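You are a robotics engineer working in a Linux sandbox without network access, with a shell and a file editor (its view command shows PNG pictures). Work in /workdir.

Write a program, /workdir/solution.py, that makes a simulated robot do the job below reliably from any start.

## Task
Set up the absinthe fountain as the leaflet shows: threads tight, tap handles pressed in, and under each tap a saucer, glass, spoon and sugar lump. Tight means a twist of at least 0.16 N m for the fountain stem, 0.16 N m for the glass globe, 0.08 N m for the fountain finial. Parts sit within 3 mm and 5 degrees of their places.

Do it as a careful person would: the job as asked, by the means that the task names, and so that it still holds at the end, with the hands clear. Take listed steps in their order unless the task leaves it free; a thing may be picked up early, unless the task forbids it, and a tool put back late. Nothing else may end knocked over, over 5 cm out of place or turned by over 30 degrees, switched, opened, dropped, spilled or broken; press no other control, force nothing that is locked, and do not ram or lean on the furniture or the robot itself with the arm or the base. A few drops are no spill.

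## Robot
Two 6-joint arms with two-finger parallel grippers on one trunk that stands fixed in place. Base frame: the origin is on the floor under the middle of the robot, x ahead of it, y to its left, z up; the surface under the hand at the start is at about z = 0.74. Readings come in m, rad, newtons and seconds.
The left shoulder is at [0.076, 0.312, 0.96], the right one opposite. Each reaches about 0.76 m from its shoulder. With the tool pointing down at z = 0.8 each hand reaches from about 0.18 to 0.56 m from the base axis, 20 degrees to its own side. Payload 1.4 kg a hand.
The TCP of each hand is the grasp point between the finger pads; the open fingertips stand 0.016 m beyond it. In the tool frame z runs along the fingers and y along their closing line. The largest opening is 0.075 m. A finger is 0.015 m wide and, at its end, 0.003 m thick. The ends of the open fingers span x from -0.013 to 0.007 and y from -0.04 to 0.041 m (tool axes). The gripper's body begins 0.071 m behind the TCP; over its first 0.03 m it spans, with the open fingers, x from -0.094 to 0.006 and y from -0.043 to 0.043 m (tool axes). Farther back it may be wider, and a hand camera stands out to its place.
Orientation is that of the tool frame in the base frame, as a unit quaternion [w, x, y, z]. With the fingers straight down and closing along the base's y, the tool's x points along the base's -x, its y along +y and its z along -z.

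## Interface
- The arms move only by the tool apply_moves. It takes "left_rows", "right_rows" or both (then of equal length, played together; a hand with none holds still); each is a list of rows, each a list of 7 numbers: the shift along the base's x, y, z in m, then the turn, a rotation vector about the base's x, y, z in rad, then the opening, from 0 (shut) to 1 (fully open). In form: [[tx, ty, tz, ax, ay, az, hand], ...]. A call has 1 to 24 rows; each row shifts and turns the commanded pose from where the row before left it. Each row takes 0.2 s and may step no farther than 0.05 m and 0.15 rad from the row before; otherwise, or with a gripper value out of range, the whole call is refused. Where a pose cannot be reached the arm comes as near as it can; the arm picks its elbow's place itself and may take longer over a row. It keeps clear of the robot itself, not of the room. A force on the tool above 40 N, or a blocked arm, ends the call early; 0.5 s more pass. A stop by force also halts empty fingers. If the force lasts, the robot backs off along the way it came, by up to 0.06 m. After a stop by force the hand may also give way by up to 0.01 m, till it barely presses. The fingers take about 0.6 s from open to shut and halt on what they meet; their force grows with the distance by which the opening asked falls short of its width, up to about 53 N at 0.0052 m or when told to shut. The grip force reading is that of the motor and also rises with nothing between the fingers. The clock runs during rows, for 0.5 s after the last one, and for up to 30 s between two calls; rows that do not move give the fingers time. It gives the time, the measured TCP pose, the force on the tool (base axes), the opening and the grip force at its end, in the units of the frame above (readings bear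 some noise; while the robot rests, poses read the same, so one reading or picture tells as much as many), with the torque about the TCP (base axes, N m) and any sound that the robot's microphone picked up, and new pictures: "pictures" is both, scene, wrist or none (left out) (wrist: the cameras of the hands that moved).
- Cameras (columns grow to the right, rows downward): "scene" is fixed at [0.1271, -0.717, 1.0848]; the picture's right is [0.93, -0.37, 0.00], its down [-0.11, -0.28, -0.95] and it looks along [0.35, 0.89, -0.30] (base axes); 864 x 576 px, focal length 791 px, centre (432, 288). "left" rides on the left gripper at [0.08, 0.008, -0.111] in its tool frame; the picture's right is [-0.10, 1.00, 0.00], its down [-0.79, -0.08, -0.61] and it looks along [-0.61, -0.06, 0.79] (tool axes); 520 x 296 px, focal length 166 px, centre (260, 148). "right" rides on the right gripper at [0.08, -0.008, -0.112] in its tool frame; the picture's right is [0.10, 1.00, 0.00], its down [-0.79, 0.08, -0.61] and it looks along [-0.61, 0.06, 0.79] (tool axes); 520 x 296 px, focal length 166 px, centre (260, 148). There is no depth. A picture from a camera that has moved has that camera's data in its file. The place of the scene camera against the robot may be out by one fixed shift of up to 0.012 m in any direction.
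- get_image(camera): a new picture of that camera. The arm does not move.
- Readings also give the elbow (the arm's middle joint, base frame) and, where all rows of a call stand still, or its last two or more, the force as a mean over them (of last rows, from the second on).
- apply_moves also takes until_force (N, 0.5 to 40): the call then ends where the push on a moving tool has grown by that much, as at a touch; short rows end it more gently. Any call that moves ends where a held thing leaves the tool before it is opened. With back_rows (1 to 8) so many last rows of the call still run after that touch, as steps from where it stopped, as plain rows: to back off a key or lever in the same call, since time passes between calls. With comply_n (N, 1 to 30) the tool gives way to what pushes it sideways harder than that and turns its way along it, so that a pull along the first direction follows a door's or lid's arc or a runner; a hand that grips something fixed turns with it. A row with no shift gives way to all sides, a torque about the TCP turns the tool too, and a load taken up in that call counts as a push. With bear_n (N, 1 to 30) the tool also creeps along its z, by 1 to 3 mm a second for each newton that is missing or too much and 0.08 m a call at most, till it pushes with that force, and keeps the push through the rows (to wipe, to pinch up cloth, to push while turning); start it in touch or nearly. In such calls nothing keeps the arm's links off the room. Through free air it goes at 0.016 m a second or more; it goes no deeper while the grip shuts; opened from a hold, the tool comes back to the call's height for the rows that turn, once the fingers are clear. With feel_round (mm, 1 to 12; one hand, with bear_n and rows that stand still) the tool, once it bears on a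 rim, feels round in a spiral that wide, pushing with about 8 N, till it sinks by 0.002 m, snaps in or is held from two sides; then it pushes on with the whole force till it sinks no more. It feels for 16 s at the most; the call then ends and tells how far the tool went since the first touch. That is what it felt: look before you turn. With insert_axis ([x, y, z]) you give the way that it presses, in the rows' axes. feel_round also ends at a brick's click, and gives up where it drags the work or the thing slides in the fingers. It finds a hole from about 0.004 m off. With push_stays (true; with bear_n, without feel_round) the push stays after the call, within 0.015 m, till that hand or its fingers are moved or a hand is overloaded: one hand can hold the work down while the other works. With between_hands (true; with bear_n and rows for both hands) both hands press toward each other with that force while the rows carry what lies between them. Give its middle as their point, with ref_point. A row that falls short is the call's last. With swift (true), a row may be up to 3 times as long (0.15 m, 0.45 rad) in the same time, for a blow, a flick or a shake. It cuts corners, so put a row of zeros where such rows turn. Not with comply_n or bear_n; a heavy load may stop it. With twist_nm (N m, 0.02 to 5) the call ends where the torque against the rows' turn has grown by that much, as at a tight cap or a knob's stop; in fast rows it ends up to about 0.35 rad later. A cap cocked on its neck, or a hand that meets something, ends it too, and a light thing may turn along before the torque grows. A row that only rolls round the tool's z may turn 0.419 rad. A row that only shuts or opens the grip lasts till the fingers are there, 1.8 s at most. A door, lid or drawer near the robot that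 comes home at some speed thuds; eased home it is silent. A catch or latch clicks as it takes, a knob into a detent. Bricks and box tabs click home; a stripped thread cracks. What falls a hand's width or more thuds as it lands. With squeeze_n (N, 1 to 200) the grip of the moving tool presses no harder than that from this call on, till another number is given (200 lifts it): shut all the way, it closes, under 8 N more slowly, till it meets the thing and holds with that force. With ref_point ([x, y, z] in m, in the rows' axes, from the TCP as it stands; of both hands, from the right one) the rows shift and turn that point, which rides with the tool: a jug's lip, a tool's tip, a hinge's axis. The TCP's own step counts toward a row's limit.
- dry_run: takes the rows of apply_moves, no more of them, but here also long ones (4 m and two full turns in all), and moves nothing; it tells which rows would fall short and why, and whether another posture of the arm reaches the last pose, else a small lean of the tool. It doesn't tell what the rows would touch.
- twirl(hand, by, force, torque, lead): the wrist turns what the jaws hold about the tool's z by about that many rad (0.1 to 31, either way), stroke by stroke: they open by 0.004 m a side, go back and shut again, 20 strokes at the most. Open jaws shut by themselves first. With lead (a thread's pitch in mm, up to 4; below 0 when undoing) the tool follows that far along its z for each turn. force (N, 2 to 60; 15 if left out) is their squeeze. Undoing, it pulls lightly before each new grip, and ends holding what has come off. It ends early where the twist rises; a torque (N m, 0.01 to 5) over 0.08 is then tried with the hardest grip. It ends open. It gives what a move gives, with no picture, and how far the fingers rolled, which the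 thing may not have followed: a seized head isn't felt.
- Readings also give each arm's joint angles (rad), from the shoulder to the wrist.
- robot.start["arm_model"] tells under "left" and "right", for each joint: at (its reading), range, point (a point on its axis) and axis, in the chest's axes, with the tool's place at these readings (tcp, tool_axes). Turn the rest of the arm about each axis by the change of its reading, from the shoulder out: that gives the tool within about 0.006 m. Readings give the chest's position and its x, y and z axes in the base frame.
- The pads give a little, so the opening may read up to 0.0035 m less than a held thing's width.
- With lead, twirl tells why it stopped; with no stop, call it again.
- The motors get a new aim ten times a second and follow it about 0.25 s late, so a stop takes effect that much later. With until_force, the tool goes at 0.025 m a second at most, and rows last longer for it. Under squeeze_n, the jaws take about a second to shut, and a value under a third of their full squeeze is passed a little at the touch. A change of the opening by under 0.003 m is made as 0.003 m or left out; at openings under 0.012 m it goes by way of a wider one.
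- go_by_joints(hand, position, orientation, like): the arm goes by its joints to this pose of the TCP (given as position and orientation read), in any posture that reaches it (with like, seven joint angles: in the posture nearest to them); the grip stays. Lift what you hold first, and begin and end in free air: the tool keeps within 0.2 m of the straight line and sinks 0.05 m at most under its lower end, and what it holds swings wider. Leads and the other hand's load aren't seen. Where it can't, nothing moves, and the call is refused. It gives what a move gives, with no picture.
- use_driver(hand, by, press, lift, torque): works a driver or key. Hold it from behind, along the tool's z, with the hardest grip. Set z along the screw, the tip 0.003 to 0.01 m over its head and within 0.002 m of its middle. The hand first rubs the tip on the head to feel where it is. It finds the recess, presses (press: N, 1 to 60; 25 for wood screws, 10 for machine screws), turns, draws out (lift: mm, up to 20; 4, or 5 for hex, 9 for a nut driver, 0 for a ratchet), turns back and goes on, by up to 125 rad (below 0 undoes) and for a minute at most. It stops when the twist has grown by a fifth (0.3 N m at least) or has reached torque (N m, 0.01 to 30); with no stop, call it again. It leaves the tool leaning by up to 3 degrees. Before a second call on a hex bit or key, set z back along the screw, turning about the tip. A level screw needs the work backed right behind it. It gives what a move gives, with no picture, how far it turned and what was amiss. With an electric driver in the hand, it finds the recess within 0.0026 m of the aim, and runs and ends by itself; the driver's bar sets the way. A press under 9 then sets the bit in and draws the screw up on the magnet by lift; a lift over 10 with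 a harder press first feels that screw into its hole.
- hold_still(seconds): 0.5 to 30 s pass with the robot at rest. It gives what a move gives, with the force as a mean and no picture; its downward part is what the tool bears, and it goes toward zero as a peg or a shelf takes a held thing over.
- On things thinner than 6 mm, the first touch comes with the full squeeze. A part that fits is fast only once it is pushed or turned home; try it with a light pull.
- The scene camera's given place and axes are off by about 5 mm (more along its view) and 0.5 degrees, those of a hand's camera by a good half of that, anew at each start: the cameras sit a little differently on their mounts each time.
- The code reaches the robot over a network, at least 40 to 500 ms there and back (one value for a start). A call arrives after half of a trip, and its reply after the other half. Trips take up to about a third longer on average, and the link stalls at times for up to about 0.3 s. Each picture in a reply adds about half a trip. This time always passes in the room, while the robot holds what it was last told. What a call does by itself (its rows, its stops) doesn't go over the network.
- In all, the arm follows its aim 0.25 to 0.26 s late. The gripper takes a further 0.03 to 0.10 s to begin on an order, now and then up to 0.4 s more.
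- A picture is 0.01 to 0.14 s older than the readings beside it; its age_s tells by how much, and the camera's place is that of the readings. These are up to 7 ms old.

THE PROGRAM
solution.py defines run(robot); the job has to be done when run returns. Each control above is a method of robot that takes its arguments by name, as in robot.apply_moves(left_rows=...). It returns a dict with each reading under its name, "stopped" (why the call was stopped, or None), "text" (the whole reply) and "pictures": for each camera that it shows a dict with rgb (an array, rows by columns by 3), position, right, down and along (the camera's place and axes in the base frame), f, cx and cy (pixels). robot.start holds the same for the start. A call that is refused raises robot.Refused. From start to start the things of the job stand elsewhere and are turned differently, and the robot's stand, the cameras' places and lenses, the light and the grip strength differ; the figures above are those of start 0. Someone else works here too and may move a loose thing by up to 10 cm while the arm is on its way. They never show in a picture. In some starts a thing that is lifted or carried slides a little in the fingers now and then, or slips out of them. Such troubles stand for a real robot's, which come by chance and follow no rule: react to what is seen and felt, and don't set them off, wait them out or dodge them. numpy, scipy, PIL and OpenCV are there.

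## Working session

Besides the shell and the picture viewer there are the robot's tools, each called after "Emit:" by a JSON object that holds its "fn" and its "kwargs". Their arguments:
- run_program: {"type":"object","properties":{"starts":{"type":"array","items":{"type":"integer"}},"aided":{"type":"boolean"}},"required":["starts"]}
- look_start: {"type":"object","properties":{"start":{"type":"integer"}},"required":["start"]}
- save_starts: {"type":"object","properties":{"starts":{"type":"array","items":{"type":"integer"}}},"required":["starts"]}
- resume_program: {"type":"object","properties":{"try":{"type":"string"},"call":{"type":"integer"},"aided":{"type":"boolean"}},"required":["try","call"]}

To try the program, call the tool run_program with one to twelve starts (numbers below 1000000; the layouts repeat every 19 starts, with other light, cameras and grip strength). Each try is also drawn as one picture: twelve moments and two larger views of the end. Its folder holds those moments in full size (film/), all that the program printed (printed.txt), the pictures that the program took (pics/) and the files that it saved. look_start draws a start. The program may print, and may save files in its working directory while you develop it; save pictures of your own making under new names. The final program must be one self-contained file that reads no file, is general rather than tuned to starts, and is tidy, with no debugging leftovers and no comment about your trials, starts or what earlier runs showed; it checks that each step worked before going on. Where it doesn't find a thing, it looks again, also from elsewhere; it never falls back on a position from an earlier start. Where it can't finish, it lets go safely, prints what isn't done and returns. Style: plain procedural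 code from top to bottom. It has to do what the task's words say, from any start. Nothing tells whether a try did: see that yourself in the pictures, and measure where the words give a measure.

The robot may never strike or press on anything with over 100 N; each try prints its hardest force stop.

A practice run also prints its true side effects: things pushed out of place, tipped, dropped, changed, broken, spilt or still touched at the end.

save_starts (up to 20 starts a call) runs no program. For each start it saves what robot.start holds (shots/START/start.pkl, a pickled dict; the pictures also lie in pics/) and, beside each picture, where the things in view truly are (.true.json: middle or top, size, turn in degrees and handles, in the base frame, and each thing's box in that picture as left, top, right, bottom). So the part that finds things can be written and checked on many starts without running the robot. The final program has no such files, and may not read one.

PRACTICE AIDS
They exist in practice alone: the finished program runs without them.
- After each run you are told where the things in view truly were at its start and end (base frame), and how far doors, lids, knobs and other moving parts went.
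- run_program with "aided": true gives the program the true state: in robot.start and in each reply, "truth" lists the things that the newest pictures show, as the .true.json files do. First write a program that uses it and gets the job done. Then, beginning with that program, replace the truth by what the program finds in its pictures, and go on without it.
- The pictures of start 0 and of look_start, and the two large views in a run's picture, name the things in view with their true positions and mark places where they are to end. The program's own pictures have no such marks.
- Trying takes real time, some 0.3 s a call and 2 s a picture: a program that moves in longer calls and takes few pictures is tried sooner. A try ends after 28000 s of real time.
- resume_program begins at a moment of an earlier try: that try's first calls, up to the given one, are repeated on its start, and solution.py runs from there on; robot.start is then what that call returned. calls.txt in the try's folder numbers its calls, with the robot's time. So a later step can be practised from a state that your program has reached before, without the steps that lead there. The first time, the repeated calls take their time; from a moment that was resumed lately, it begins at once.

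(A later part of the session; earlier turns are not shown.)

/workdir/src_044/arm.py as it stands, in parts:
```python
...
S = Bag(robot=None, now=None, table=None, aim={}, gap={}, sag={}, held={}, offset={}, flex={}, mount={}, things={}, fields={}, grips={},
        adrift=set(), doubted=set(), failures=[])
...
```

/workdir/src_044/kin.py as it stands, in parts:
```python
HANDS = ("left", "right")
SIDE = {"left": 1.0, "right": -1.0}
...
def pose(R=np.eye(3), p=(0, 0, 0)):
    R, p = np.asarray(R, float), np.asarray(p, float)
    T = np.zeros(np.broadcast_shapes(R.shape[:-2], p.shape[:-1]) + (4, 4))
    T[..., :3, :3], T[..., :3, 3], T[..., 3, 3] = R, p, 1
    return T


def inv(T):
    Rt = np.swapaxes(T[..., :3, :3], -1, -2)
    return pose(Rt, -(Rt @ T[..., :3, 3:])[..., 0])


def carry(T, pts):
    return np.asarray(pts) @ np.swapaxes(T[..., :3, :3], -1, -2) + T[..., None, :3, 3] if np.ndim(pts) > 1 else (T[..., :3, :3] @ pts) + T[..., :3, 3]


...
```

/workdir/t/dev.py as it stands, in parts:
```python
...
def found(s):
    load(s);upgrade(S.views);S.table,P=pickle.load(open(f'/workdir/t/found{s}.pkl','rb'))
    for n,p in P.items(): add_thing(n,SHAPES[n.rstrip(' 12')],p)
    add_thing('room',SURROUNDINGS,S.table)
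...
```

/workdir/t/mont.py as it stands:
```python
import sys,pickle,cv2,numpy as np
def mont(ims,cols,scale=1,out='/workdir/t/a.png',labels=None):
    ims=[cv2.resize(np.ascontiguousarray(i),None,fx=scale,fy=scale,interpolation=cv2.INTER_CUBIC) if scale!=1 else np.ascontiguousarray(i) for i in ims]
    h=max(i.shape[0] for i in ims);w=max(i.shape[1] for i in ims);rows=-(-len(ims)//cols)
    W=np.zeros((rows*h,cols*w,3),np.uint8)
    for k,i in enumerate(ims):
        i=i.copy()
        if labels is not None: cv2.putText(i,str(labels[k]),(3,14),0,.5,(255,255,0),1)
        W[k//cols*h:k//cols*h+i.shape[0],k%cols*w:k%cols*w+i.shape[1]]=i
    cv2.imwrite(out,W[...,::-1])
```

```bash
cd /workdir; cat t/h.py; cat t/hs.py; cat t/g8.py; cat t/fz.py; python3 t/fz.py 044
```

```text
import pickle,time,traceback
np.set_printoptions(precision=1,suppress=True,linewidth=220)
START=int(os.getcwd().split('start')[-1].split('_')[0]) if 'start' in os.getcwd() else 0
LOGF=open('log.txt','a');CALLS=[];COUNT=[0];KEPT=[]
def log(*a): print('%5.0f'%S.now['clock'],*a,file=LOGF,flush=True)
class Counted:
    def __init__(s,r): s.r=r;s.start=r.start;s.Refused=r.Refused
    def __getattr__(s,n):
        def f(**k):
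            out=getattr(s.r,n)(**k);COUNT[0]+=1;remember(out)
            CALLS.append((COUNT[0],n,k,{a:b for a,b in out.items() if a not in('pictures','arm_model','text')},{h:S.aim[h].copy() for h in HANDS}))
            extra=[l for l in out['text'].split('\n') if l and not l.startswith(('left_','right_','clock','chest','left joints allow','right joints allow','stops so far','head pan'))]
            if extra and n!='get_image': log('   #%d'%COUNT[0],n,' | '.join(extra)[:260])
            return out
        return f
def load_state(point):
    d=pickle.load(open(point,'rb'));things=d.pop('things');held=d.pop('held');COUNT[0]=d.pop('count');d.pop('last');S.__dict__.update(d);S.things={}
    for n,t in things.items(): add_thing(n,SURROUNDINGS if n=='room' else SHAPES[t['kind']],t['pose']).__dict__.update(t)
    for t in S.things.values(): t.parent=S.things.get(t.parent)
    S.held={h:S.things.get(n) for h,n in held.items()}
def restore(robot,point=None):
    begin(Counted(robot))
    if point:
        load_state(point);return
    d=pickle.load(open(f'/workdir/runs/{"006" if START<12 else "008"}_start{START}/survey.pkl','rb'))
    S.offset,S.flex,S.mount=d['offset'],d['flex'],d['mount'];S.things={}
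    S.table,P=pickle.load(open(f'/workdir/t/found{START}.pkl','rb'))
    for n,p in P.items(): add_thing(n,SHAPES[n.rstrip(' 12')],p)
    add_thing('room',SURROUNDINGS,S.table)
    pl=S.things['plinth']
    if pl.pose[1,0]>0: pl.pose=pl.pose@at(turn=(0,0,180))
def things_state():
    return {n:{k:(v.name if k=='parent' and v else v) for k,v in t.__dict__.items() if k not in('shape','onward')} for n,t in S.things.items() if n=='room' or t.kind in SHAPES}
def checkpoint(name):
    d={k:v for k,v in S.__dict__.items() if k not in('robot','now','views','fields','grips','things','held','pairs')}
    d['things']=things_state();d['held']={h:t and t.name for h,t in S.held.items()};d['count']=COUNT[0];d['last']=S.now if 'pictures' not in S.now else {k:v for k,v in S.now.items() if k!='pictures'}
    name+='_%d'%COUNT[0]*os.path.exists(f'cp_{name}.pkl');pickle.dump(d,open(f'cp_{name}.pkl','wb'));log('checkpoint',name,'call',COUNT[0],'cpu %.0f'%time.process_time())
SHOTS=[]
def shot(v,items,X,r,label='',skip=()):
    z=unit(X-v.pose[:3,3]);x=unit(np.cross(z,EZ));T=pose(np.stack([x,np.cross(z,x),z],1),X);xs=np.linspace(-r,r,320);ys=xs[30:290];eye=v.pose[:3,3]
    u=np.float32(project(v,carry(T,np.stack([*np.meshgrid(xs,ys),np.zeros((len(ys),len(xs)))],-1)))[0]);im=cv2.remap(v.rgb,u[...,0],u[...,1],cv2.INTER_CUBIC)
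    for form,place in items:
        e=edges_in(v,form,place,screens_before(v,carry(place,form.centre),form.size,skip),most=150);d=e.points-eye;L=carry(inv(T),eye+d*(((X-eye)@z)/(d@z))[:,None])
        for a,b,_ in L: cv2.circle(im,(int((a-xs[0])/(xs[1]-xs[0])*16),int((b-ys[0])/(xs[1]-xs[0])*16)),11,(0,255,0),-1,cv2.LINE_AA,4)
    os.makedirs('ov',exist_ok=True);cv2.putText(im,'%d %s'%(len(SHOTS),label),(3,14),0,.45,(255,255,0),1);cv2.imwrite('ov/%03d.jpg'%len(SHOTS),im[...,::-1]);SHOTS.append(label)
def note(what,thing,r,views):
    k=len(SHOTS);os.makedirs('fits',exist_ok=True)
    for v,f in list(zip(views,r.frames))[-2 if what in('align','inspect') else -1:]: shot(v,[(r.form,f@r.place)],carry(f@r.place,r.form.centre),r.form.size*1.15+.006,what+' '+thing.name,r.skip)
    for v in views:
        if not hasattr(v,'saved'): v.saved=len(KEPT);KEPT.append(1);pickle.dump({a:(cv2.imencode('.png',b)[1] if a in('rgb','mask') else b) for a,b in v.__dict__.items()},open('fits/v%03d.pkl'%v.saved,'wb'))
    pickle.dump(dict(what=what,name=thing.name,start=r.start,place=r.place,prior=r.prior,hand=r.hand,views=[v.saved for v in views],things=things_state(),table=S.table),open('fits/f%03d.pkl'%k,'wb'))
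    log('  [%d]'%k,what,thing.name,dpose(r.start,r.place),'sup',(r.each*100).astype(int),r.counts.astype(int))
def dpose(A,B):
    return ('d%s r%s'%((B[:3,3]-A[:3,3])*1000,np.degrees(rotvec(B[:3,:3]@A[:3,:3].T)))).replace('  ',' ').replace('[ ','[')
def felt(hand):
    return 'F%s M%s gap %.1f grip %.0f'%(np.array(S.now.get(hand+'_mean force',S.now[hand+'_force'])),S.now[hand+'_moment'],gap(hand)*1000,S.now[hand+'_grip_force'])
def told(m):
    p=lambda w:np.degrees(np.arcsin(-(w.place@m.grip.frame)[2,2]))
    return '%s c%.1f at %s w%.0f/%.0f p%.0f/%.0f to %s'%(m.hand,m.cost,m.grip.contact*1000,m.grip.width*1000,m.grip.opening*1000,p(m.start),p(m.end),m.end.place[:3,3]*1000)
whole=run;WATCH=[]
def watch():
    r=S.robot.get_image(camera='scene');p=dict(r['pictures']['scene']);p['rgb']=cv2.imencode('.jpg',np.asarray(p['rgb'],np.uint8),[cv2.IMWRITE_JPEG_QUALITY,95])[1];os.makedirs('watch',exist_ok=True)
    pickle.dump(dict(picture=p,truth=r.get('truth'),clock=S.now['clock'],q={h:joints(h) for h in HANDS},gaps={h:gap(h) for h in HANDS},table=S.table,things={n:{k:v for k,v in t.items() if k not in('planned','grip')} for n,t in things_state().items()}),open('watch/%03d.pkl'%len(WATCH),'wb'));WATCH.append(1)
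def run(robot):
    try: main(robot)
    except Exception: log(traceback.format_exc());print(traceback.format_exc()[-150:])
    log('end cpu %.0f'%time.process_time());pickle.dump(CALLS,open('calls.pkl','wb'))
def truth_now():
    S.now=r=S.robot.apply_moves(left_rows=[[0,0,0,0,0,0,min(1,S.gap['left']/MAX_GAP)]],right_rows=[[0,0,0,0,0,0,min(1,S.gap['right']/MAX_GAP)]],pictures='both');return r.get('truth',[])
def tr(*names):
    r=S.robot.apply_moves(left_rows=[[0,0,0,0,0,0,S.gap['left']/MAX_GAP]],pictures='scene');S.now=r
    return ' '.join('%s %s %s/%s'%(t['name'].split()[-1],np.rint(np.array(t['centre'])*1000).astype(int),t.get('yaw'),t.get('tilt')) for t in r.get('truth',[]) if t['name'].split()[-1] in names)
_relocate=relocate;LOST=[0,14]
def relocate(thing):
    LOST[0]+=1
    if time.process_time()>1000 or LOST[0]>LOST[1]: raise RuntimeError('cpu')
    _relocate(thing)
TRUE={}
def remember(out):
    for t in out.get('truth') or []:
        k=t['name'].split()[-1];L=TRUE.setdefault(k,[]);c=np.array(t['centre'])
        L[:]=[u for u in L if k in('saucer','glass','spoon','lump','handle') and norm(np.array(u['centre'])-c)>.011]+[t]
def true_of(thing):
    L=TRUE.get({'sugar':'lump','crowned lid':'lid'}.get(thing.kind,thing.kind),[])
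    if not L or 'plinth' not in TRUE: return None,None
    shift=np.array(TRUE['plinth'][0]['centre'])-middle(S.things['plinth']);t=min(L,key=lambda t:norm(np.array(t['centre'])-shift-middle(thing)));c=np.array(t['centre'][:2])
    if thing.kind=='spoon': y=rad(t['yaw']);u=np.array([np.cos(y),np.sin(y)]);c=c+.0319*u*np.sign(u[0])
    return c,t
_check_seat=check_seat
def check_seat(thing,*a):
    parent=thing.parent
    try: return _check_seat(thing,*a)
    finally:
        c,t=true_of(thing);p,_=true_of(parent)
        if c is not None and p is not None:
            o,pl=true_of(S.things['plinth']);y=rad(pl['yaw']);ax=np.array([np.cos(y),np.sin(y)]);ax*=-np.sign(ax[1]);n=thing.name[-1]
            nom=o+ax*({'handle':.086}.get(thing.kind,.118))*{'1':1,'2':-1}.get(n,0)
            log('  TRUE',thing.name,'par',(c-(nom if thing.kind in('saucer','handle') else p))*1000,'nom',(c-nom)*1000,'z %.0f yaw %.0f tilt %s'%((t['centre'][2]-pl['centre'][2])*1000,(t.get('yaw',0)-pl['yaw']+45)%90-45,t.get('tilt')))
exec(open('/workdir/t/dev.py').read())
ims=[]
for a in sys.argv[1:]:
    run,k=a.split(':');f,th,V=fitload(run,int(k));S.now={'clock':0}
    tool=lambda h:V[0].tools[h]
    th.in_hand=f.start
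    t0=time.process_time()
    r=fit([holding(th)],V,(0.005,0.003,0.002,0.001,0.0005,0.0003),0.002);print(a,th.name,'plain %.2f'%r.support,dpose(f.start,r.place),'sd',np.degrees(np.sqrt(np.diag(r.spread)[:3])).round(1))
    best=r;bm=0
    for start,odd in hold_scan(th,V):
        t=fit([holding(th,start)],V,(0.003,0.002,0.001,0.0005,0.0003),0.002);print('   %.2f odd %.3f n %d'%(t.support,odd,t.counts.sum()),dpose(f.start,t.place))
        if t.support-odd>bm: best,bm=t,t.support-odd
    print('   cpu %.1f'%(time.process_time()-t0))
    for x in (r,best): v=V[-1];P=v.tools[f.hand]@x.place;ims.append(crop(v,[(th.shape,P)],carry(v.tools[f.hand]@r.place,th.shape.centre),th.shape.size*1.2,[th.name],300))
mont(ims,4,1,'t/a.png')
exec(open('/workdir/t/dev.py').read())
class Picked(Exception): pass
def pick(thing,move): raise Picked(thing,move)
for s in eval(sys.argv[1]):
    found(s);pl=S.things['plinth'];J={h:rest_joints(h) for h in HANDS};joints=lambda h:J[h]
    if pl.pose[1,0]>0: pl.pose=pl.pose@at(turn=(0,0,180))
    for n,p,seat in STEPS:
        t=S.things[n];par=S.things[p];t0=time.process_time();out=[]
        if n in sys.argv[2].split(',') or sys.argv[2]=='all':
            goal=seat_site(t,par,seat)
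            for k in range(5):
                log=lambda *a:None;told=lambda m:''
                try: fetch(t,goal)
                except Picked as e: th,m=e.args
                except Trouble as e: out.append('NONE');break
                pit=lambda w:np.degrees(np.arcsin(-(w.place@m.grip.frame)[2,2]))
                Q=lambda w,sh:solve(m.hand,shifted(w.place@m.grip.frame,sh))[0]
                th.pose=m.start.place;th.in_hand=inv(m.grip.frame);S.held[m.hand]=th;J[m.hand]=Q(m.start,m.start.loaded[-1]);S.gap[m.hand]=S.now[m.hand+'_finger_gap']=m.grip.width
                r=plan_route(m.hand,Q(m.end,m.end.loaded[-1]),.027);S.held[m.hand]=None;J[m.hand]=rest_joints(m.hand)
                out.append('%s%s c%.1f z%.0f p%.0f/%.0f%s'%(th.name+' ' if th is not t else '',m.hand[0],m.cost,m.grip.contact[2]*1000,pit(m.start),pit(m.end),' NOROUTE'*(r is None)))
                th.pose=m.end.place;th.onward=th.onward+m.onward
                if m.site is goal: break
            if len(out)>1 or sys.argv[2]!='all' or 'NO' in out[0] or m.cost>7: print('%2d %-9s %4.1fs %s'%(s,n,time.process_time()-t0,' => '.join(out)),flush=True)
        t.pose=par.pose@seat;t.parent=par
        if n=='finial': del S.things[n];par.kind='crowned lid';par.shape=SHAPES[par.kind]
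import sys,re,glob,pickle,numpy as np
for run in sorted(sum([glob.glob(f'runs/{r}_start*') for r in sys.argv[1:]],[])):
    L=open(run+'/log.txt').read().split('\n')
    try: C=pickle.load(open(run+'/calls.pkl','rb'))
    except Exception: continue
    H=[(c[3]['clock'],t) for c in C for t in (c[3].get('truth') or []) if t['name'].endswith('lid') and 'clock' in c[3]]
    F=[(c[3]['clock'],t) for c in C for t in (c[3].get('truth') or []) if t['name'].endswith('finial') and 'clock' in c[3]]
    for i,l in enumerate(L):
        if 'tighten finial' in l:
            t0=float(l.split()[0]);st=[]
            for m in L[i+1:]:
                if '=====' in m or 'TROUBLE' in m or 'checkpoint' in m: break
                if ' stroke' in m: st.append(m)
            if not st: continue
            t1=float(st[-1].split()[0])
            h=[t for c,t in H if t0-5<=c<=t1+5];f=[t for c,t in F if t0-5<=c<=t1+5]
            y=np.degrees(np.unwrap(np.radians([t['yaw'] for t in h]))) if h else [0]
            P=np.array([t['centre'][:2] for t in h])*1000 if h else np.zeros((1,2))
            fz=np.mean([float(re.search(r'F\[(.*?)\]',s).group(1).split()[2]) for s in st])
            print(run[5:],l.split('finial')[1].strip().split()[0],l.split(']')[1],'n',len(st),'Fz %.0f'%fz,'at',P[0].astype(int),'moved %.0f'%np.linalg.norm(P-P[0],axis=1).max(),'spun %.0f'%(y[-1]-y[0]),'dz',(f[-1]['centre'][2]-h[-1]['centre'][2])*1000//1 if f and h else '','|',st[-1].split('stroke')[1].split('[')[0][-30:],'|',m[6:40] if 'TROUBLE' in m else '')
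044_start38 right  17 pitch 61 n 1 Fz 8 at [501 -24] moved 2 spun -2 dz 31.0 | .05 0.05 0.01 0.04 0.04 -0.03  | TROUBLE a pose is out of the right
044_start38 right  16 pitch 57 n 8 Fz 13 at [499 -25] moved 22 spun -320 dz 29.0 | 0.03 0.05 0.08 0.06 0.04 0.04  | TROUBLE a pose is out of the right
044_start38 right  14 pitch 59 n 6 Fz 13 at [502 -13] moved 17 spun -78 dz 28.0 | 06 0.03 0.04 0.04 -0.02 -0.05  | TROUBLE a pose is out of the right
044_start38 left  15 pitch 59 n 4 Fz 12 at [503  -4] moved 10 spun -109 dz 27.0 | 0.08 0.12 0.08 0.10 0.12 0.01  | TROUBLE a pose is out of the left 
044_start38 left  14 pitch 61 n 9 Fz 12 at [512  -6] moved 25 spun -1152 dz 27.0 | 0.08 0.07 0.09 0.10 0.10 0.06  | TROUBLE a pose is out of the left 
044_start39 right  18 pitch 80 n 13 Fz 18 at [482 -31] moved 5 spun -33 dz 26.0 | 0.04 0.03 0.07 0.06 0.20 0.20  | 
044_start40 right  18 pitch 78 n 14 Fz 16 at [ 529 -150] moved 8 spun -65 dz 27.0 |  0.10 0.19  | 
044_start41 right  18 pitch 78 n 13 Fz 19 at [ 537 -277] moved 10 spun -35 dz 27.0 | .01 -0.02 0.03 0.11 0.14 0.14  | 
044_start43 right  18 pitch 75 n 16 Fz 19 at [493 -24] moved 57 spun -545 dz 27.0 | 0.02 0.06 0.10 0.13 0.16 0.15  | TROUBLE the finial did not come ti
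044_start43 right  18 pitch 75 n 1 Fz 18 at [451 -55] moved 3 spun -53 dz 26.0 |  0.14 0.17 0.15  | 
044_start44 right  18 pitch 80 n 13 Fz 17 at [ 489 -145] moved 10 spun -35 dz 27.0 | 0.04 0.04 0.05 0.11 0.19 0.18  | 
044_start45 right  18 pitch 77 n 13 Fz 19 at [403 -87] moved 4 spun -37 dz 27.0 | 0.03 0.02 0.05 0.13 0.14 0.22  | 
044_start46 left  18 pitch 77 n 13 Fz 19 at [418  -5] moved 6 spun -15 dz 27.0 | 04 -0.04 -0.02 0.05 0.14 0.18  | 
044_start51 right  18 pitch 76 n 13 Fz 18 at [345  23] moved 4 spun -37 dz 27.0 | 0.07 0.02 0.05 0.10 0.15 0.19  | 
044_start52 left  18 pitch 84 n 13 Fz 17 at [390 -52] moved 18 spun -32 dz 27.0 | 0.03 0.03 0.06 0.08 0.15 0.19  | 
044_start68 right  18 pitch 76 n 14 Fz 18 at [ 514 -110] moved 5 spun -52 dz 26.0 |  0.10 0.15  | 
```

```bash
cd /workdir; cat t/dev.py | head -120; cat t/g14.py; cat t/x25.py; df -h /workdir | tail -1
```

```text
import os
os.environ['OPENBLAS_NUM_THREADS']='1'
import sys,pickle,time,glob,json
sys.path.insert(0,'/workdir/t')
for _m in open('/workdir/src/ORDER').read().split():
    exec(compile(open(f'/workdir/src/{_m}.py').read(),f'/workdir/src/{_m}.py','exec'))
from mont import mont
np.set_printoptions(precision=3,suppress=True,linewidth=200)
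def reset():
    for h in HANDS: S.offset[h]=np.zeros(6);S.flex[h]=USUAL_FLEX.copy();S.mount[h]=nominal_mount(h);S.held[h]=None
def truth(start):
    out={}
    for c in ['scene','left','right']:
        for t in json.load(open(f'/workdir/shots/{start%19}/pics/000_{c}.true.json'))['things']:
            out[(t['name'],tuple(t['centre']))]=t
    return list(out.values())
def load(start,run='006'):
    d=pickle.load(open(f'/workdir/runs/{run if start<12 else "008"}_start{start}/survey.pkl','rb'))
    S.offset,S.flex,S.mount,S.views,S.now,S.aim,S.gap=d['offset'],d['flex'],d['mount'],d['views'],d['now'],d['aim'],d['gap']
    S.held={h:None for h in HANDS};S.sag={h:np.zeros(6) for h in HANDS};S.things={};S.fields={};S.calibration=d['cal'];S.pairs=d['pairs']
    return d
def cloud():
    P=S.pairs;V=S.views
    first=np.cumsum([0]+[len(v.spots) for v in V[:30]]);spots=np.concatenate([v.spots for v in V[:30]]);T=np.array([v.pose for v in V])
    a=np.einsum('nij,nj->ni',T[P[:,0],:3,:3],spots[first[P[:,0]]+P[:,1]]);b=np.einsum('nij,nj->ni',T[P[:,2],:3,:3],spots[first[P[:,2]]+P[:,3]])
    ca,cb=T[P[:,0],:3,3],T[P[:,2],:3,3];n=np.cross(a,b);nn=(n*n).sum(1)
    ta=(np.cross(cb-ca,b)*n).sum(1)/nn;tb=(np.cross(cb-ca,a)*n).sum(1)/nn
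    ok=(nn>0.3**2)&(ta>0.05)&(tb>0.05)&(ta<.6)&(tb<.6)
    return ((ca+a*ta[:,None]+cb+b*tb[:,None])/2)[ok]
def rectify(v,T,xs,ys):
    G=np.stack([*np.meshgrid(xs,ys),np.zeros((len(ys),len(xs)))],-1)
    u,d=project(v,G@T[:3,:3].T+T[:3,3]);u=np.float32(u);u[d<.02]=-99
    return cv2.remap(v.rgb,u[...,0],u[...,1],cv2.INTER_CUBIC),cv2.remap(1-hand_mask(v),u[...,0],u[...,1],cv2.INTER_NEAREST)>0,d
def ortho(views,T,xs,ys):
    A=[]
    for v in views:
        im,ok,d=rectify(v,T,xs,ys);A.append(np.where((ok&(d<.5))[...,None],np.float32(im),np.nan))
    import warnings;warnings.simplefilter('ignore')
    return np.uint8(np.nan_to_num(np.nanmedian(A,0)))
def grid(im,xs,ys,step,every=1):
    im=np.ascontiguousarray(im);ov=im.copy()
    for ax,vals in enumerate((xs,ys)):
        for k in range(int(np.ceil(min(vals)/step)),int(np.floor(max(vals)/step))+1):
            p=int(round((k*step-vals[0])/(vals[1]-vals[0])))
            cv2.line(ov,*([(p,0),(p,9999)] if ax==0 else [(0,p),(9999,p)]),(0,255,255) if k%every==0 else (0,140,140),1)
            if k%every==0: cv2.putText(im,'%g'%round(k*step*1000),(p+2,10) if ax==0 else (0,p-2),0,.38,(255,255,0),1);cv2.putText(ov,'%g'%round(k*step*1000),(p+2,10) if ax==0 else (0,p-2),0,.38,(255,255,0),1)
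    return cv2.addWeighted(im,.7,ov,.3,0)
def close():
    load(0);return pickle.load(open('/workdir/runs/007_start0/close.pkl','rb'))
def facing(v,X,up=EZ):
    z=unit(X-v.pose[:3,3]);x=unit(np.cross(z,up));return pose(np.stack([x,np.cross(z,x),z],1),X)
def upgrade(V):
    for v in V:
        if hasattr(v,'tools'): v.mask=hand_mask(v);continue
        P=v.pose.copy();T=v.tool.copy();q=v.q.copy()
        v.time=1.0;v.gaps={v.hand:v.gap,other(v.hand):.075};v.facing=rest_joints(other(v.hand))-S.offset[other(v.hand)];v.facing_torque=np.zeros(6)
        place_view(v);v.pose,v.tool,v.q=P,T,q;v.tools[v.hand]=T;prepare(v)
    return V
def overlay(v,items,X,r,size=380,aspect=.76,up=EZ,skip=()):
    T=facing(v,X,up);xs=np.linspace(-r,r,size);k=int(size*(1-aspect)/2);ys=xs[k:size-k];im=rectify(v,T,xs,ys)[0];eye=v.pose[:3,3]
    for form,place in items:
        e=edges_in(v,form,place,screens_before(v,carry(place,form.centre),form.size,skip),most=600);d=e.points-eye;P=eye+d*(((X-eye)@T[:3,2])/(d@T[:3,2]))[:,None];L=carry(inv(T),P)
        for (x,y,_),o in zip(L,e.outline): cv2.circle(im,(int((x-xs[0])/(xs[1]-xs[0])*16),int((y-ys[0])/(xs[1]-xs[0])*16)),12,(0,255,0) if o else (255,0,255),-1,cv2.LINE_AA,4)
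    return im
def found(s):
    load(s);upgrade(S.views);S.table,P=pickle.load(open(f'/workdir/t/found{s}.pkl','rb'))
    for n,p in P.items(): add_thing(n,SHAPES[n.rstrip(' 12')],p)
    add_thing('room',SURROUNDINGS,S.table)
def topview(scale=450,extra=()):
    im=np.full((int(.75*scale),int(1.45*scale),3),30,np.uint8);px=lambda P:np.int32(np.c_[(.98-P[:,1])*scale,(.88-P[:,0])*scale])
    cv2.fillConvexPoly(im,cv2.convexHull(px(carry(S.table,TABLE.corners))),(70,75,85))
    for h in HANDS:
        for r in (.5,.6,.7): cv2.circle(im,tuple(px(np.array([[.06,.3*SIDE[h]]]))[0]),int(r*scale),(0,110,0) if h=='left' else (110,0,0),1)
    col={GOLD:(230,180,0),STEEL:(170,190,200),GLASS:(90,200,230),WHITE:(235,235,235),WOOD:(150,100,60),RED:(255,0,0),BLUE:(0,0,255),BLACK:(0,0,0),GREY:(120,120,120)}
    A=[(carry(t.pose,t.shape.skin),t.shape.paints) for t in S.things.values() if t.kind in SHAPES]+[(P,np.full(len(P),RED)) for P in extra]
    P=np.concatenate([a for a,_ in A]);M=np.concatenate([m for _,m in A]);o=np.argsort(P[:,2])
    for (u,v),m in zip(px(P[o]),M[o]): cv2.circle(im,(int(u),int(v)),0,col[m],-1)
    return im
def state(run,cp):
    d=pickle.load(open(f'/workdir/runs/{run}/cp_{cp}.pkl','rb'));things=d.pop('things');held=d.pop('held');S.__dict__.update(d);S.things={}
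    for n,t in things.items(): add_thing(n,SURROUNDINGS if n=='room' else SHAPES[n.rstrip(' 12')],t['pose']).__dict__.update(t)
    S.held={h:S.things.get(n) for h,n in held.items()}
    C=pickle.load(open(f'/workdir/runs/{run}/calls.pkl','rb'));S.now=[c[3] for c in C if c[0]<=S.count and c[1]!='get_image'][-1]
    S.views=pickle.load(open(f'/workdir/runs/{run}/views.pkl','rb'));return S.views
def dpose(A,B):
    return 'd%s r%s'%(((B[:3,3]-A[:3,3])*1000).round(1),np.degrees(rotvec(B[:3,:3]@A[:3,:3].T)).round(2))
def fitload(run,k):
    d=sorted(glob.glob(f'/workdir/runs/{run}*'),key=len)[0];f=pickle.load(open(f'{d}/fits/f{k:03d}.pkl','rb'));S.table=f['table'];S.things={};S.fields={}
    for n,t in f['things'].items(): add_thing(n,SURROUNDINGS if n=='room' else SHAPES[t['kind'].replace('ghost ','')],t['pose']).__dict__.update(t)
    for t in S.things.values(): t.parent=S.things.get(t.parent)
    S.held={h:next((t for t in S.things.values() if t.hand==h),None) for h in HANDS}
    V=[Bag(**{a:(cv2.imdecode(b,-1) if a in('rgb','mask') else b) for a,b in pickle.load(open(f'{d}/fits/v{i:03d}.pkl','rb')).items()}) for i in f['views']]
    return Bag(**f),S.things[f['name']],V
def crop(v,items,X,r,skip=(),n=400):
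    z=unit(X-v.pose[:3,3]);x=unit(np.cross(z,EZ));T=pose(np.stack([x,np.cross(z,x),z],1),X);xs=np.linspace(-r,r,n);eye=v.pose[:3,3]
    u=np.float32(project(v,carry(T,np.stack([*np.meshgrid(xs,xs),np.zeros((n,n))],-1)))[0]);im=cv2.remap(v.rgb,u[...,0],u[...,1],cv2.INTER_CUBIC)
    for form,place in items:
        e=edges_in(v,form,place,screens_before(v,carry(place,form.centre),form.size,skip),most=150);d=e.points-eye;L=carry(inv(T),eye+d*(((X-eye)@z)/(d@z))[:,None])
        for a,b,_ in L: cv2.circle(im,(int((a-xs[0])/(xs[1]-xs[0])*16),int((b-xs[0])/(xs[1]-xs[0])*16)),12,(0,255,0),-1,cv2.LINE_AA,4)
    return im
def note(*a): pass
def log(*a): print(*a)
def moment(run,k,cp,count=None):
    """state at fit k of a run (calibration from checkpoint cp), with the fit applied"""
    d=sorted(glob.glob(f'/workdir/runs/{run}*'),key=len)[0];st=int(d.split('start')[-1])
    if cp: c=pickle.load(open(cp if '/' in cp else f'{d}/cp_{cp}.pkl','rb'))
    else: load(st);c=dict(adrift=set())
    for key in('things','held','last','count'): c.pop(key,0)
    S.__dict__.update(c);f,th,V=fitload(run,k);C=pickle.load(open(f'{d}/calls.pkl','rb'))
    last=[x for x in C if x[1]!='get_image' and x[3]['clock']<=V[-1].time+.01][-1];S.now=last[3];S.aim=last[4]
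    if f.hand: th.in_hand=f.place
    else: th.pose=f.place
    return f,th,V
def ghosts():
    G={n:add_thing('ghost '+n,S.things[n].shape,np.eye(4)) for n,p,seat in STEPS[:2]+STEPS[3:6]}
    for n,p,seat in STEPS[:2]+STEPS[3:6]: G[n].pose=(G[p].pose if p in G else S.things[p].pose)@seat;G[n].since=1e9
def cpload(run,cp):
    d=f'/workdir/runs/{run}';c=pickle.load(open(f'{d}/cp_{cp}.pkl','rb'));things=c.pop('things');held=c.pop('held');S.now=c.pop('last');c.pop('count');S.__dict__.update(c);S.things={};S.fields={}
    for n,t in things.items(): add_thing(n,SURROUNDINGS if n=='room' else SHAPES[t['kind']],t['pose']).__dict__.update(t)
    for t in S.things.values(): t.parent=S.things.get(t.parent)
exec(open('/workdir/t/dev.py').read())
class Picked(Exception): pass
def pick(thing,move): raise Picked(thing,move)
for rep in range(int(sys.argv[4]) if len(sys.argv)>4 else 2):
    cpload(sys.argv[1],sys.argv[2]);S.grips={};J={h:rest_joints(h) for h in HANDS};joints=lambda h:J[h]
    n,p,seat=[s for s in STEPS if s[0]==sys.argv[3]][0];t=S.things[n];par=S.things[p];t0=time.process_time();out=[]
    t.parent=None;goal=seat_site(t,par,seat)
    for k in range(5):
        log=lambda *a:None;told=lambda m:''
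        try: fetch(t,goal)
        except Picked as e: th,m=e.args
        except Trouble as e: out.append('NONE');break
        pit=lambda w:np.degrees(np.arcsin(-(w.place@m.grip.frame)[2,2]))
        out.append('%s%s c%.1f z%.0f w%.0f p%.0f/%.0f'%(th.name+' ' if th is not t else '',m.hand[0],m.cost,m.grip.contact[2]*1000,m.grip.width*1000,pit(m.start),pit(m.end)))
        th.pose=m.end.place;th.onward=th.onward+m.onward;th.parent=None
        if m.site is goal: break
    print('%4.1fs %s'%(time.process_time()-t0,' => '.join(out)),flush=True)
def main(robot):
    whole(Counted(robot))
    checkpoint('end')
/dev/vda        252G   12G   70G  15% /
```

```bash
cd /workdir; cat > t/q1.py <<'E'
exec(open('/workdir/t/dev.py').read())
for s in range(19):
    found(s);p=S.things['lid'].pose[:3,3];print(s,(p*1000).astype(int),'%.3f'%min(np.hypot(p[0]-.06,p[1]-.3*SIDE[h]) for h in HANDS),'plinth',(carry(inv(S.table),S.things['plinth'].pose[:3,3])*1000).astype(int))
E
python3 t/q1.py; grep -h " stroke" runs/044_start39/log.txt | tail -14 | cut -c1-150;  grep -h " stroke" runs/044_start43/log.txt | tail -18 | cut -c1-150
```

```text
0 [511 -17 734] 0.533 plinth [-69   0   0]
1 [468 -45 734] 0.482 plinth [-58   4   0]
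2 [ 531 -125  734] 0.502 plinth [-66 -14   0]
3 [ 535 -276  735] 0.476 plinth [-55  47   0]
4 [ 460 -129  732] 0.435 plinth [-50  -7   0]
5 [490 -20 735] 0.513 plinth [-70   0   0]
6 [ 473 -149  735] 0.440 plinth [-72  33   0]
7 [405 -93 735] 0.402 plinth [-72 -39   0]
8 [421   5 733] 0.466 plinth [-67  17   0]
9 [458 -20 737] 0.487 plinth [-72  44   0]
10 [ 521 -273  730] 0.462 plinth [-56  43   0]
11 [ 516 -108  734] 0.496 plinth [-60   4   0]
12 [ 522 -240  734] 0.466 plinth [-57  25   0]
13 [337  16 737] 0.397 plinth [-61  33   0]
14 [372 -45 740] 0.403 plinth [-61  18   0]
15 [483 -92 735] 0.471 plinth [-63  41   0]
16 [481 -87 734] 0.472 plinth [-57  13   0]
17 [463 -13 734] 0.495 plinth [-56  16   0]
18 [350 -33 735] 0.395 plinth [-56  29   0]
 1914   stroke 0.07 0.13 0.40 0.22 0.14 0.38 [ 3.1 -2.5 -1.8] F[-1.2 -2.6  0.6] M[-0.03, 0.06, 0.38] gap 66.0 grip 8
 2404   stroke -0.03 0.05 0.03 0.03 0.04 0.04 0.02 0.06 0.03 [ 1.2 -0.8 -3.4] F[-1.7 -0.7 17.9] M[0.0, -0.09, 0.02] gap 20.4 grip 50
 2436   stroke 0.02 0.03 0.03 0.05 0.02 0.02 0.01 0.05 0.05 [-3.6  4.8 -3.1] F[-2.4 -0.3 16.9] M[-0.16, 0.04, 0.03] gap 20.4 grip 50
 2471   stroke 0.04 0.00 -0.00 0.04 0.06 0.02 0.05 0.06 0.05 [ 3.5 -1.6 -2.3] F[-0.6 -0.9 17.9] M[-0.11, 0.03, 0.05] gap 20.7 grip 51
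 2506   stroke 0.03 0.02 0.02 0.05 0.04 0.02 0.07 0.05 0.07 [-1.7  2.6 -3.1] F[-1.4 -0.5 17.8] M[-0.12, 0.07, 0.03] gap 20.4 grip 50
 2541   stroke 0.03 0.03 0.02 0.05 0.06 0.02 0.07 0.06 0.04 [ 0.1  1.4 -2.9] F[ 0.7  0.9 19. ] M[-0.31, 0.28, 0.05] gap 20.4 grip 50
 2572   stroke 0.04 0.01 0.04 -0.01 -0.01 0.05 0.04 0.03 0.05 [-0.8  1.3 -1.8] F[-1.  -0.2 17.4] M[-0.06, 0.13, 0.05] gap 20.7 grip 50
 2605   stroke 0.04 -0.01 -0.02 0.03 0.02 0.02 0.04 0.05 0.02 [ 0.4  1.8 -2. ] F[-0.9  0.6 18. ] M[-0.29, 0.21, 0.02] gap 20.4 grip 50
 2639   stroke 0.02 0.00 0.04 0.04 0.04 0.02 0.06 0.02 0.07 [ 1.   0.1 -3.9] F[-1.3 -0.3 17.2] M[-0.24, 0.22, 0.07] gap 20.4 grip 50
 2670   stroke 0.01 0.04 0.02 0.02 0.05 0.07 0.03 0.04 0.04 [-0.5  1.8 -3.5] F[-1.4  0.  17.3] M[-0.25, 0.03, 0.04] gap 20.7 grip 50
 2703   stroke 0.02 0.02 0.03 0.04 0.05 0.02 0.06 0.05 0.06 [ 0.4  0.7 -3.7] F[-1.2 -0.8 17.7] M[-0.05, -0.02, 0.04] gap 20.1 grip 50
 2736   stroke 0.04 0.02 0.02 0.04 0.05 0.03 0.03 0.05 0.06 [-1.6  1.8 -3.6] F[-1.  -0.4 18. ] M[-0.11, 0.05, 0.05] gap 20.7 grip 50
 2768   stroke 0.02 0.02 0.04 0.02 0.06 0.05 0.02 0.04 0.06 [-0.3  1.6 -3.1] F[-0.8  0.5 18.9] M[-0.13, -0.04, 0.06] gap 20.7 grip 50
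 2803   stroke 0.06 -0.01 0.03 0.04 0.03 0.07 0.06 0.20 0.20 [ 4.7 -2.3 -1.5] F[-0.3 -0.3 17. ] M[-0.2, -0.01, 0.18] gap 20.4 grip 50
 1290   stroke 0.09 0.16 0.36 0.03 0.13 0.37 [-0.2 -6.9 -0.9] F[-1.1 -3.9  0.7] M[-0.06, 0.06, 0.35] gap 66.2 grip 9
 2045   stroke 0.06 0.06 0.04 0.04 0.01 0.05 0.06 0.04 0.01 [ 0.3 -1.4 -3. ] F[-0.3 -0.3 16.9] M[-0.08, -0.07, 0.01] gap 20.2 grip 42
 2078   stroke 0.04 0.06 0.02 0.07 0.00 0.05 0.01 -0.01 0.04 [-0.1 -1.2 -2.7] F[-3.7 -2.1 16.7] M[-0.04, -0.09, 0.02] gap 20.5 grip 42
 2116   stroke 0.03 0.04 0.02 0.05 0.05 0.06 0.03 0.06 0.05 [ 0.  -2.5 -2.7] F[ 0.3  0.1 17. ] M[-0.28, 0.26, 0.03] gap 20.5 grip 44
 2161   stroke 0.06 0.05 0.10 0.12 0.13 0.06 0.06 0.10 0.11 [-19.4  -7.9  -0.6] F[-2.4 -1.9 18.6] M[0.33, -0.14, 0.05] gap 20.2 grip 41
 2196   stroke -0.02 0.04 0.01 0.04 0.06 0.07 0.06 0.04 0.07 [-0.5 -4.2 -0.8] F[ 1.3  0.4 18.1] M[-0.14, 0.33, 0.07] gap 20.5 grip 44
 2237   stroke 0.03 0.06 0.04 0.09 0.07 0.06 0.07 0.09 0.04 [-9.4 -3.9 -0.2] F[-0.9 -1.1 19.5] M[0.4, -0.18, 0.02] gap 20.5 grip 45
 2289   stroke 0.06 0.06 0.09 0.09 0.12 0.10 0.09 0.10 0.06 [-11.   -4.8   0.3] F[-1.5 -1.6 18.7] M[0.28, -0.29, 0.02] gap 20.5 grip 45
 2326   stroke 0.03 0.05 0.01 0.04 0.01 0.02 0.06 -0.01 0.04 [ 1.5 -2.5  1.2] F[-2.5 -2.  19.6] M[-0.04, -0.18, 0.03] gap 20.8 grip 44
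 2366   stroke 0.03 0.03 0.03 0.02 0.07 0.07 0.07 0.06 0.06 [-0.5 -1.9  0.3] F[-0.1 -0.4 17. ] M[-0.25, 0.27, 0.06] gap 20.5 grip 45
 2419   stroke 0.05 0.07 0.07 0.09 0.11 0.10 0.10 0.10 0.07 [-2.5 -5.8  0.6] F[-1.3 -2.2 19.1] M[0.09, -0.03, 0.05] gap 20.5 grip 45
 2469   stroke 0.09 0.08 0.07 0.10 0.11 0.08 0.10 0.06 0.07 [-12.9  -4.5   0.6] F[-1.9 -1.2 19.8] M[0.37, -0.23, 0.02] gap 20.8 grip 45
 2514   stroke 0.06 0.06 0.05 0.09 0.08 0.10 0.09 0.06 0.06 [-11.6  -4.8   1. ] F[-1.9 -1.9 20.5] M[0.41, -0.31, 0.03] gap 20.2 grip 44
 2557   stroke 0.03 0.04 0.09 0.12 0.11 0.07 0.12 0.05 0.05 [-7.2 -2.5  0.1] F[-1.8 -1.4 19.9] M[0.27, -0.31, 0.04] gap 20.5 grip 44
 2604   stroke 0.07 0.06 0.05 0.10 0.11 0.14 0.08 0.05 0.11 [-12.7  -2.5   0.9] F[-1.9 -1.6 20.5] M[0.37, -0.3, 0.09] gap 20.5 grip 57
 2642   stroke 0.05 0.02 0.04 0.05 0.07 0.04 0.05 0.06 0.07 [-0.7  0.8  0.1] F[-0.2 -0.  19.4] M[-0.09, -0.03, 0.04] gap 20.2 grip 57
 2684   stroke 0.03 0.01 0.04 0.02 0.06 0.10 0.13 0.16 0.15 [ 2.  -5.   0.3] F[-1.1 -1.2 19.7] M[0.02, -0.13, 0.12] gap 20.5 grip 56
 2733   stroke 0.14 0.17 0.15 [ 2.6  1.  -0.1] F[ 0.2  0.3 18. ] M[0.04, -0.08, 0.11] gap 20.5 grip 44
```

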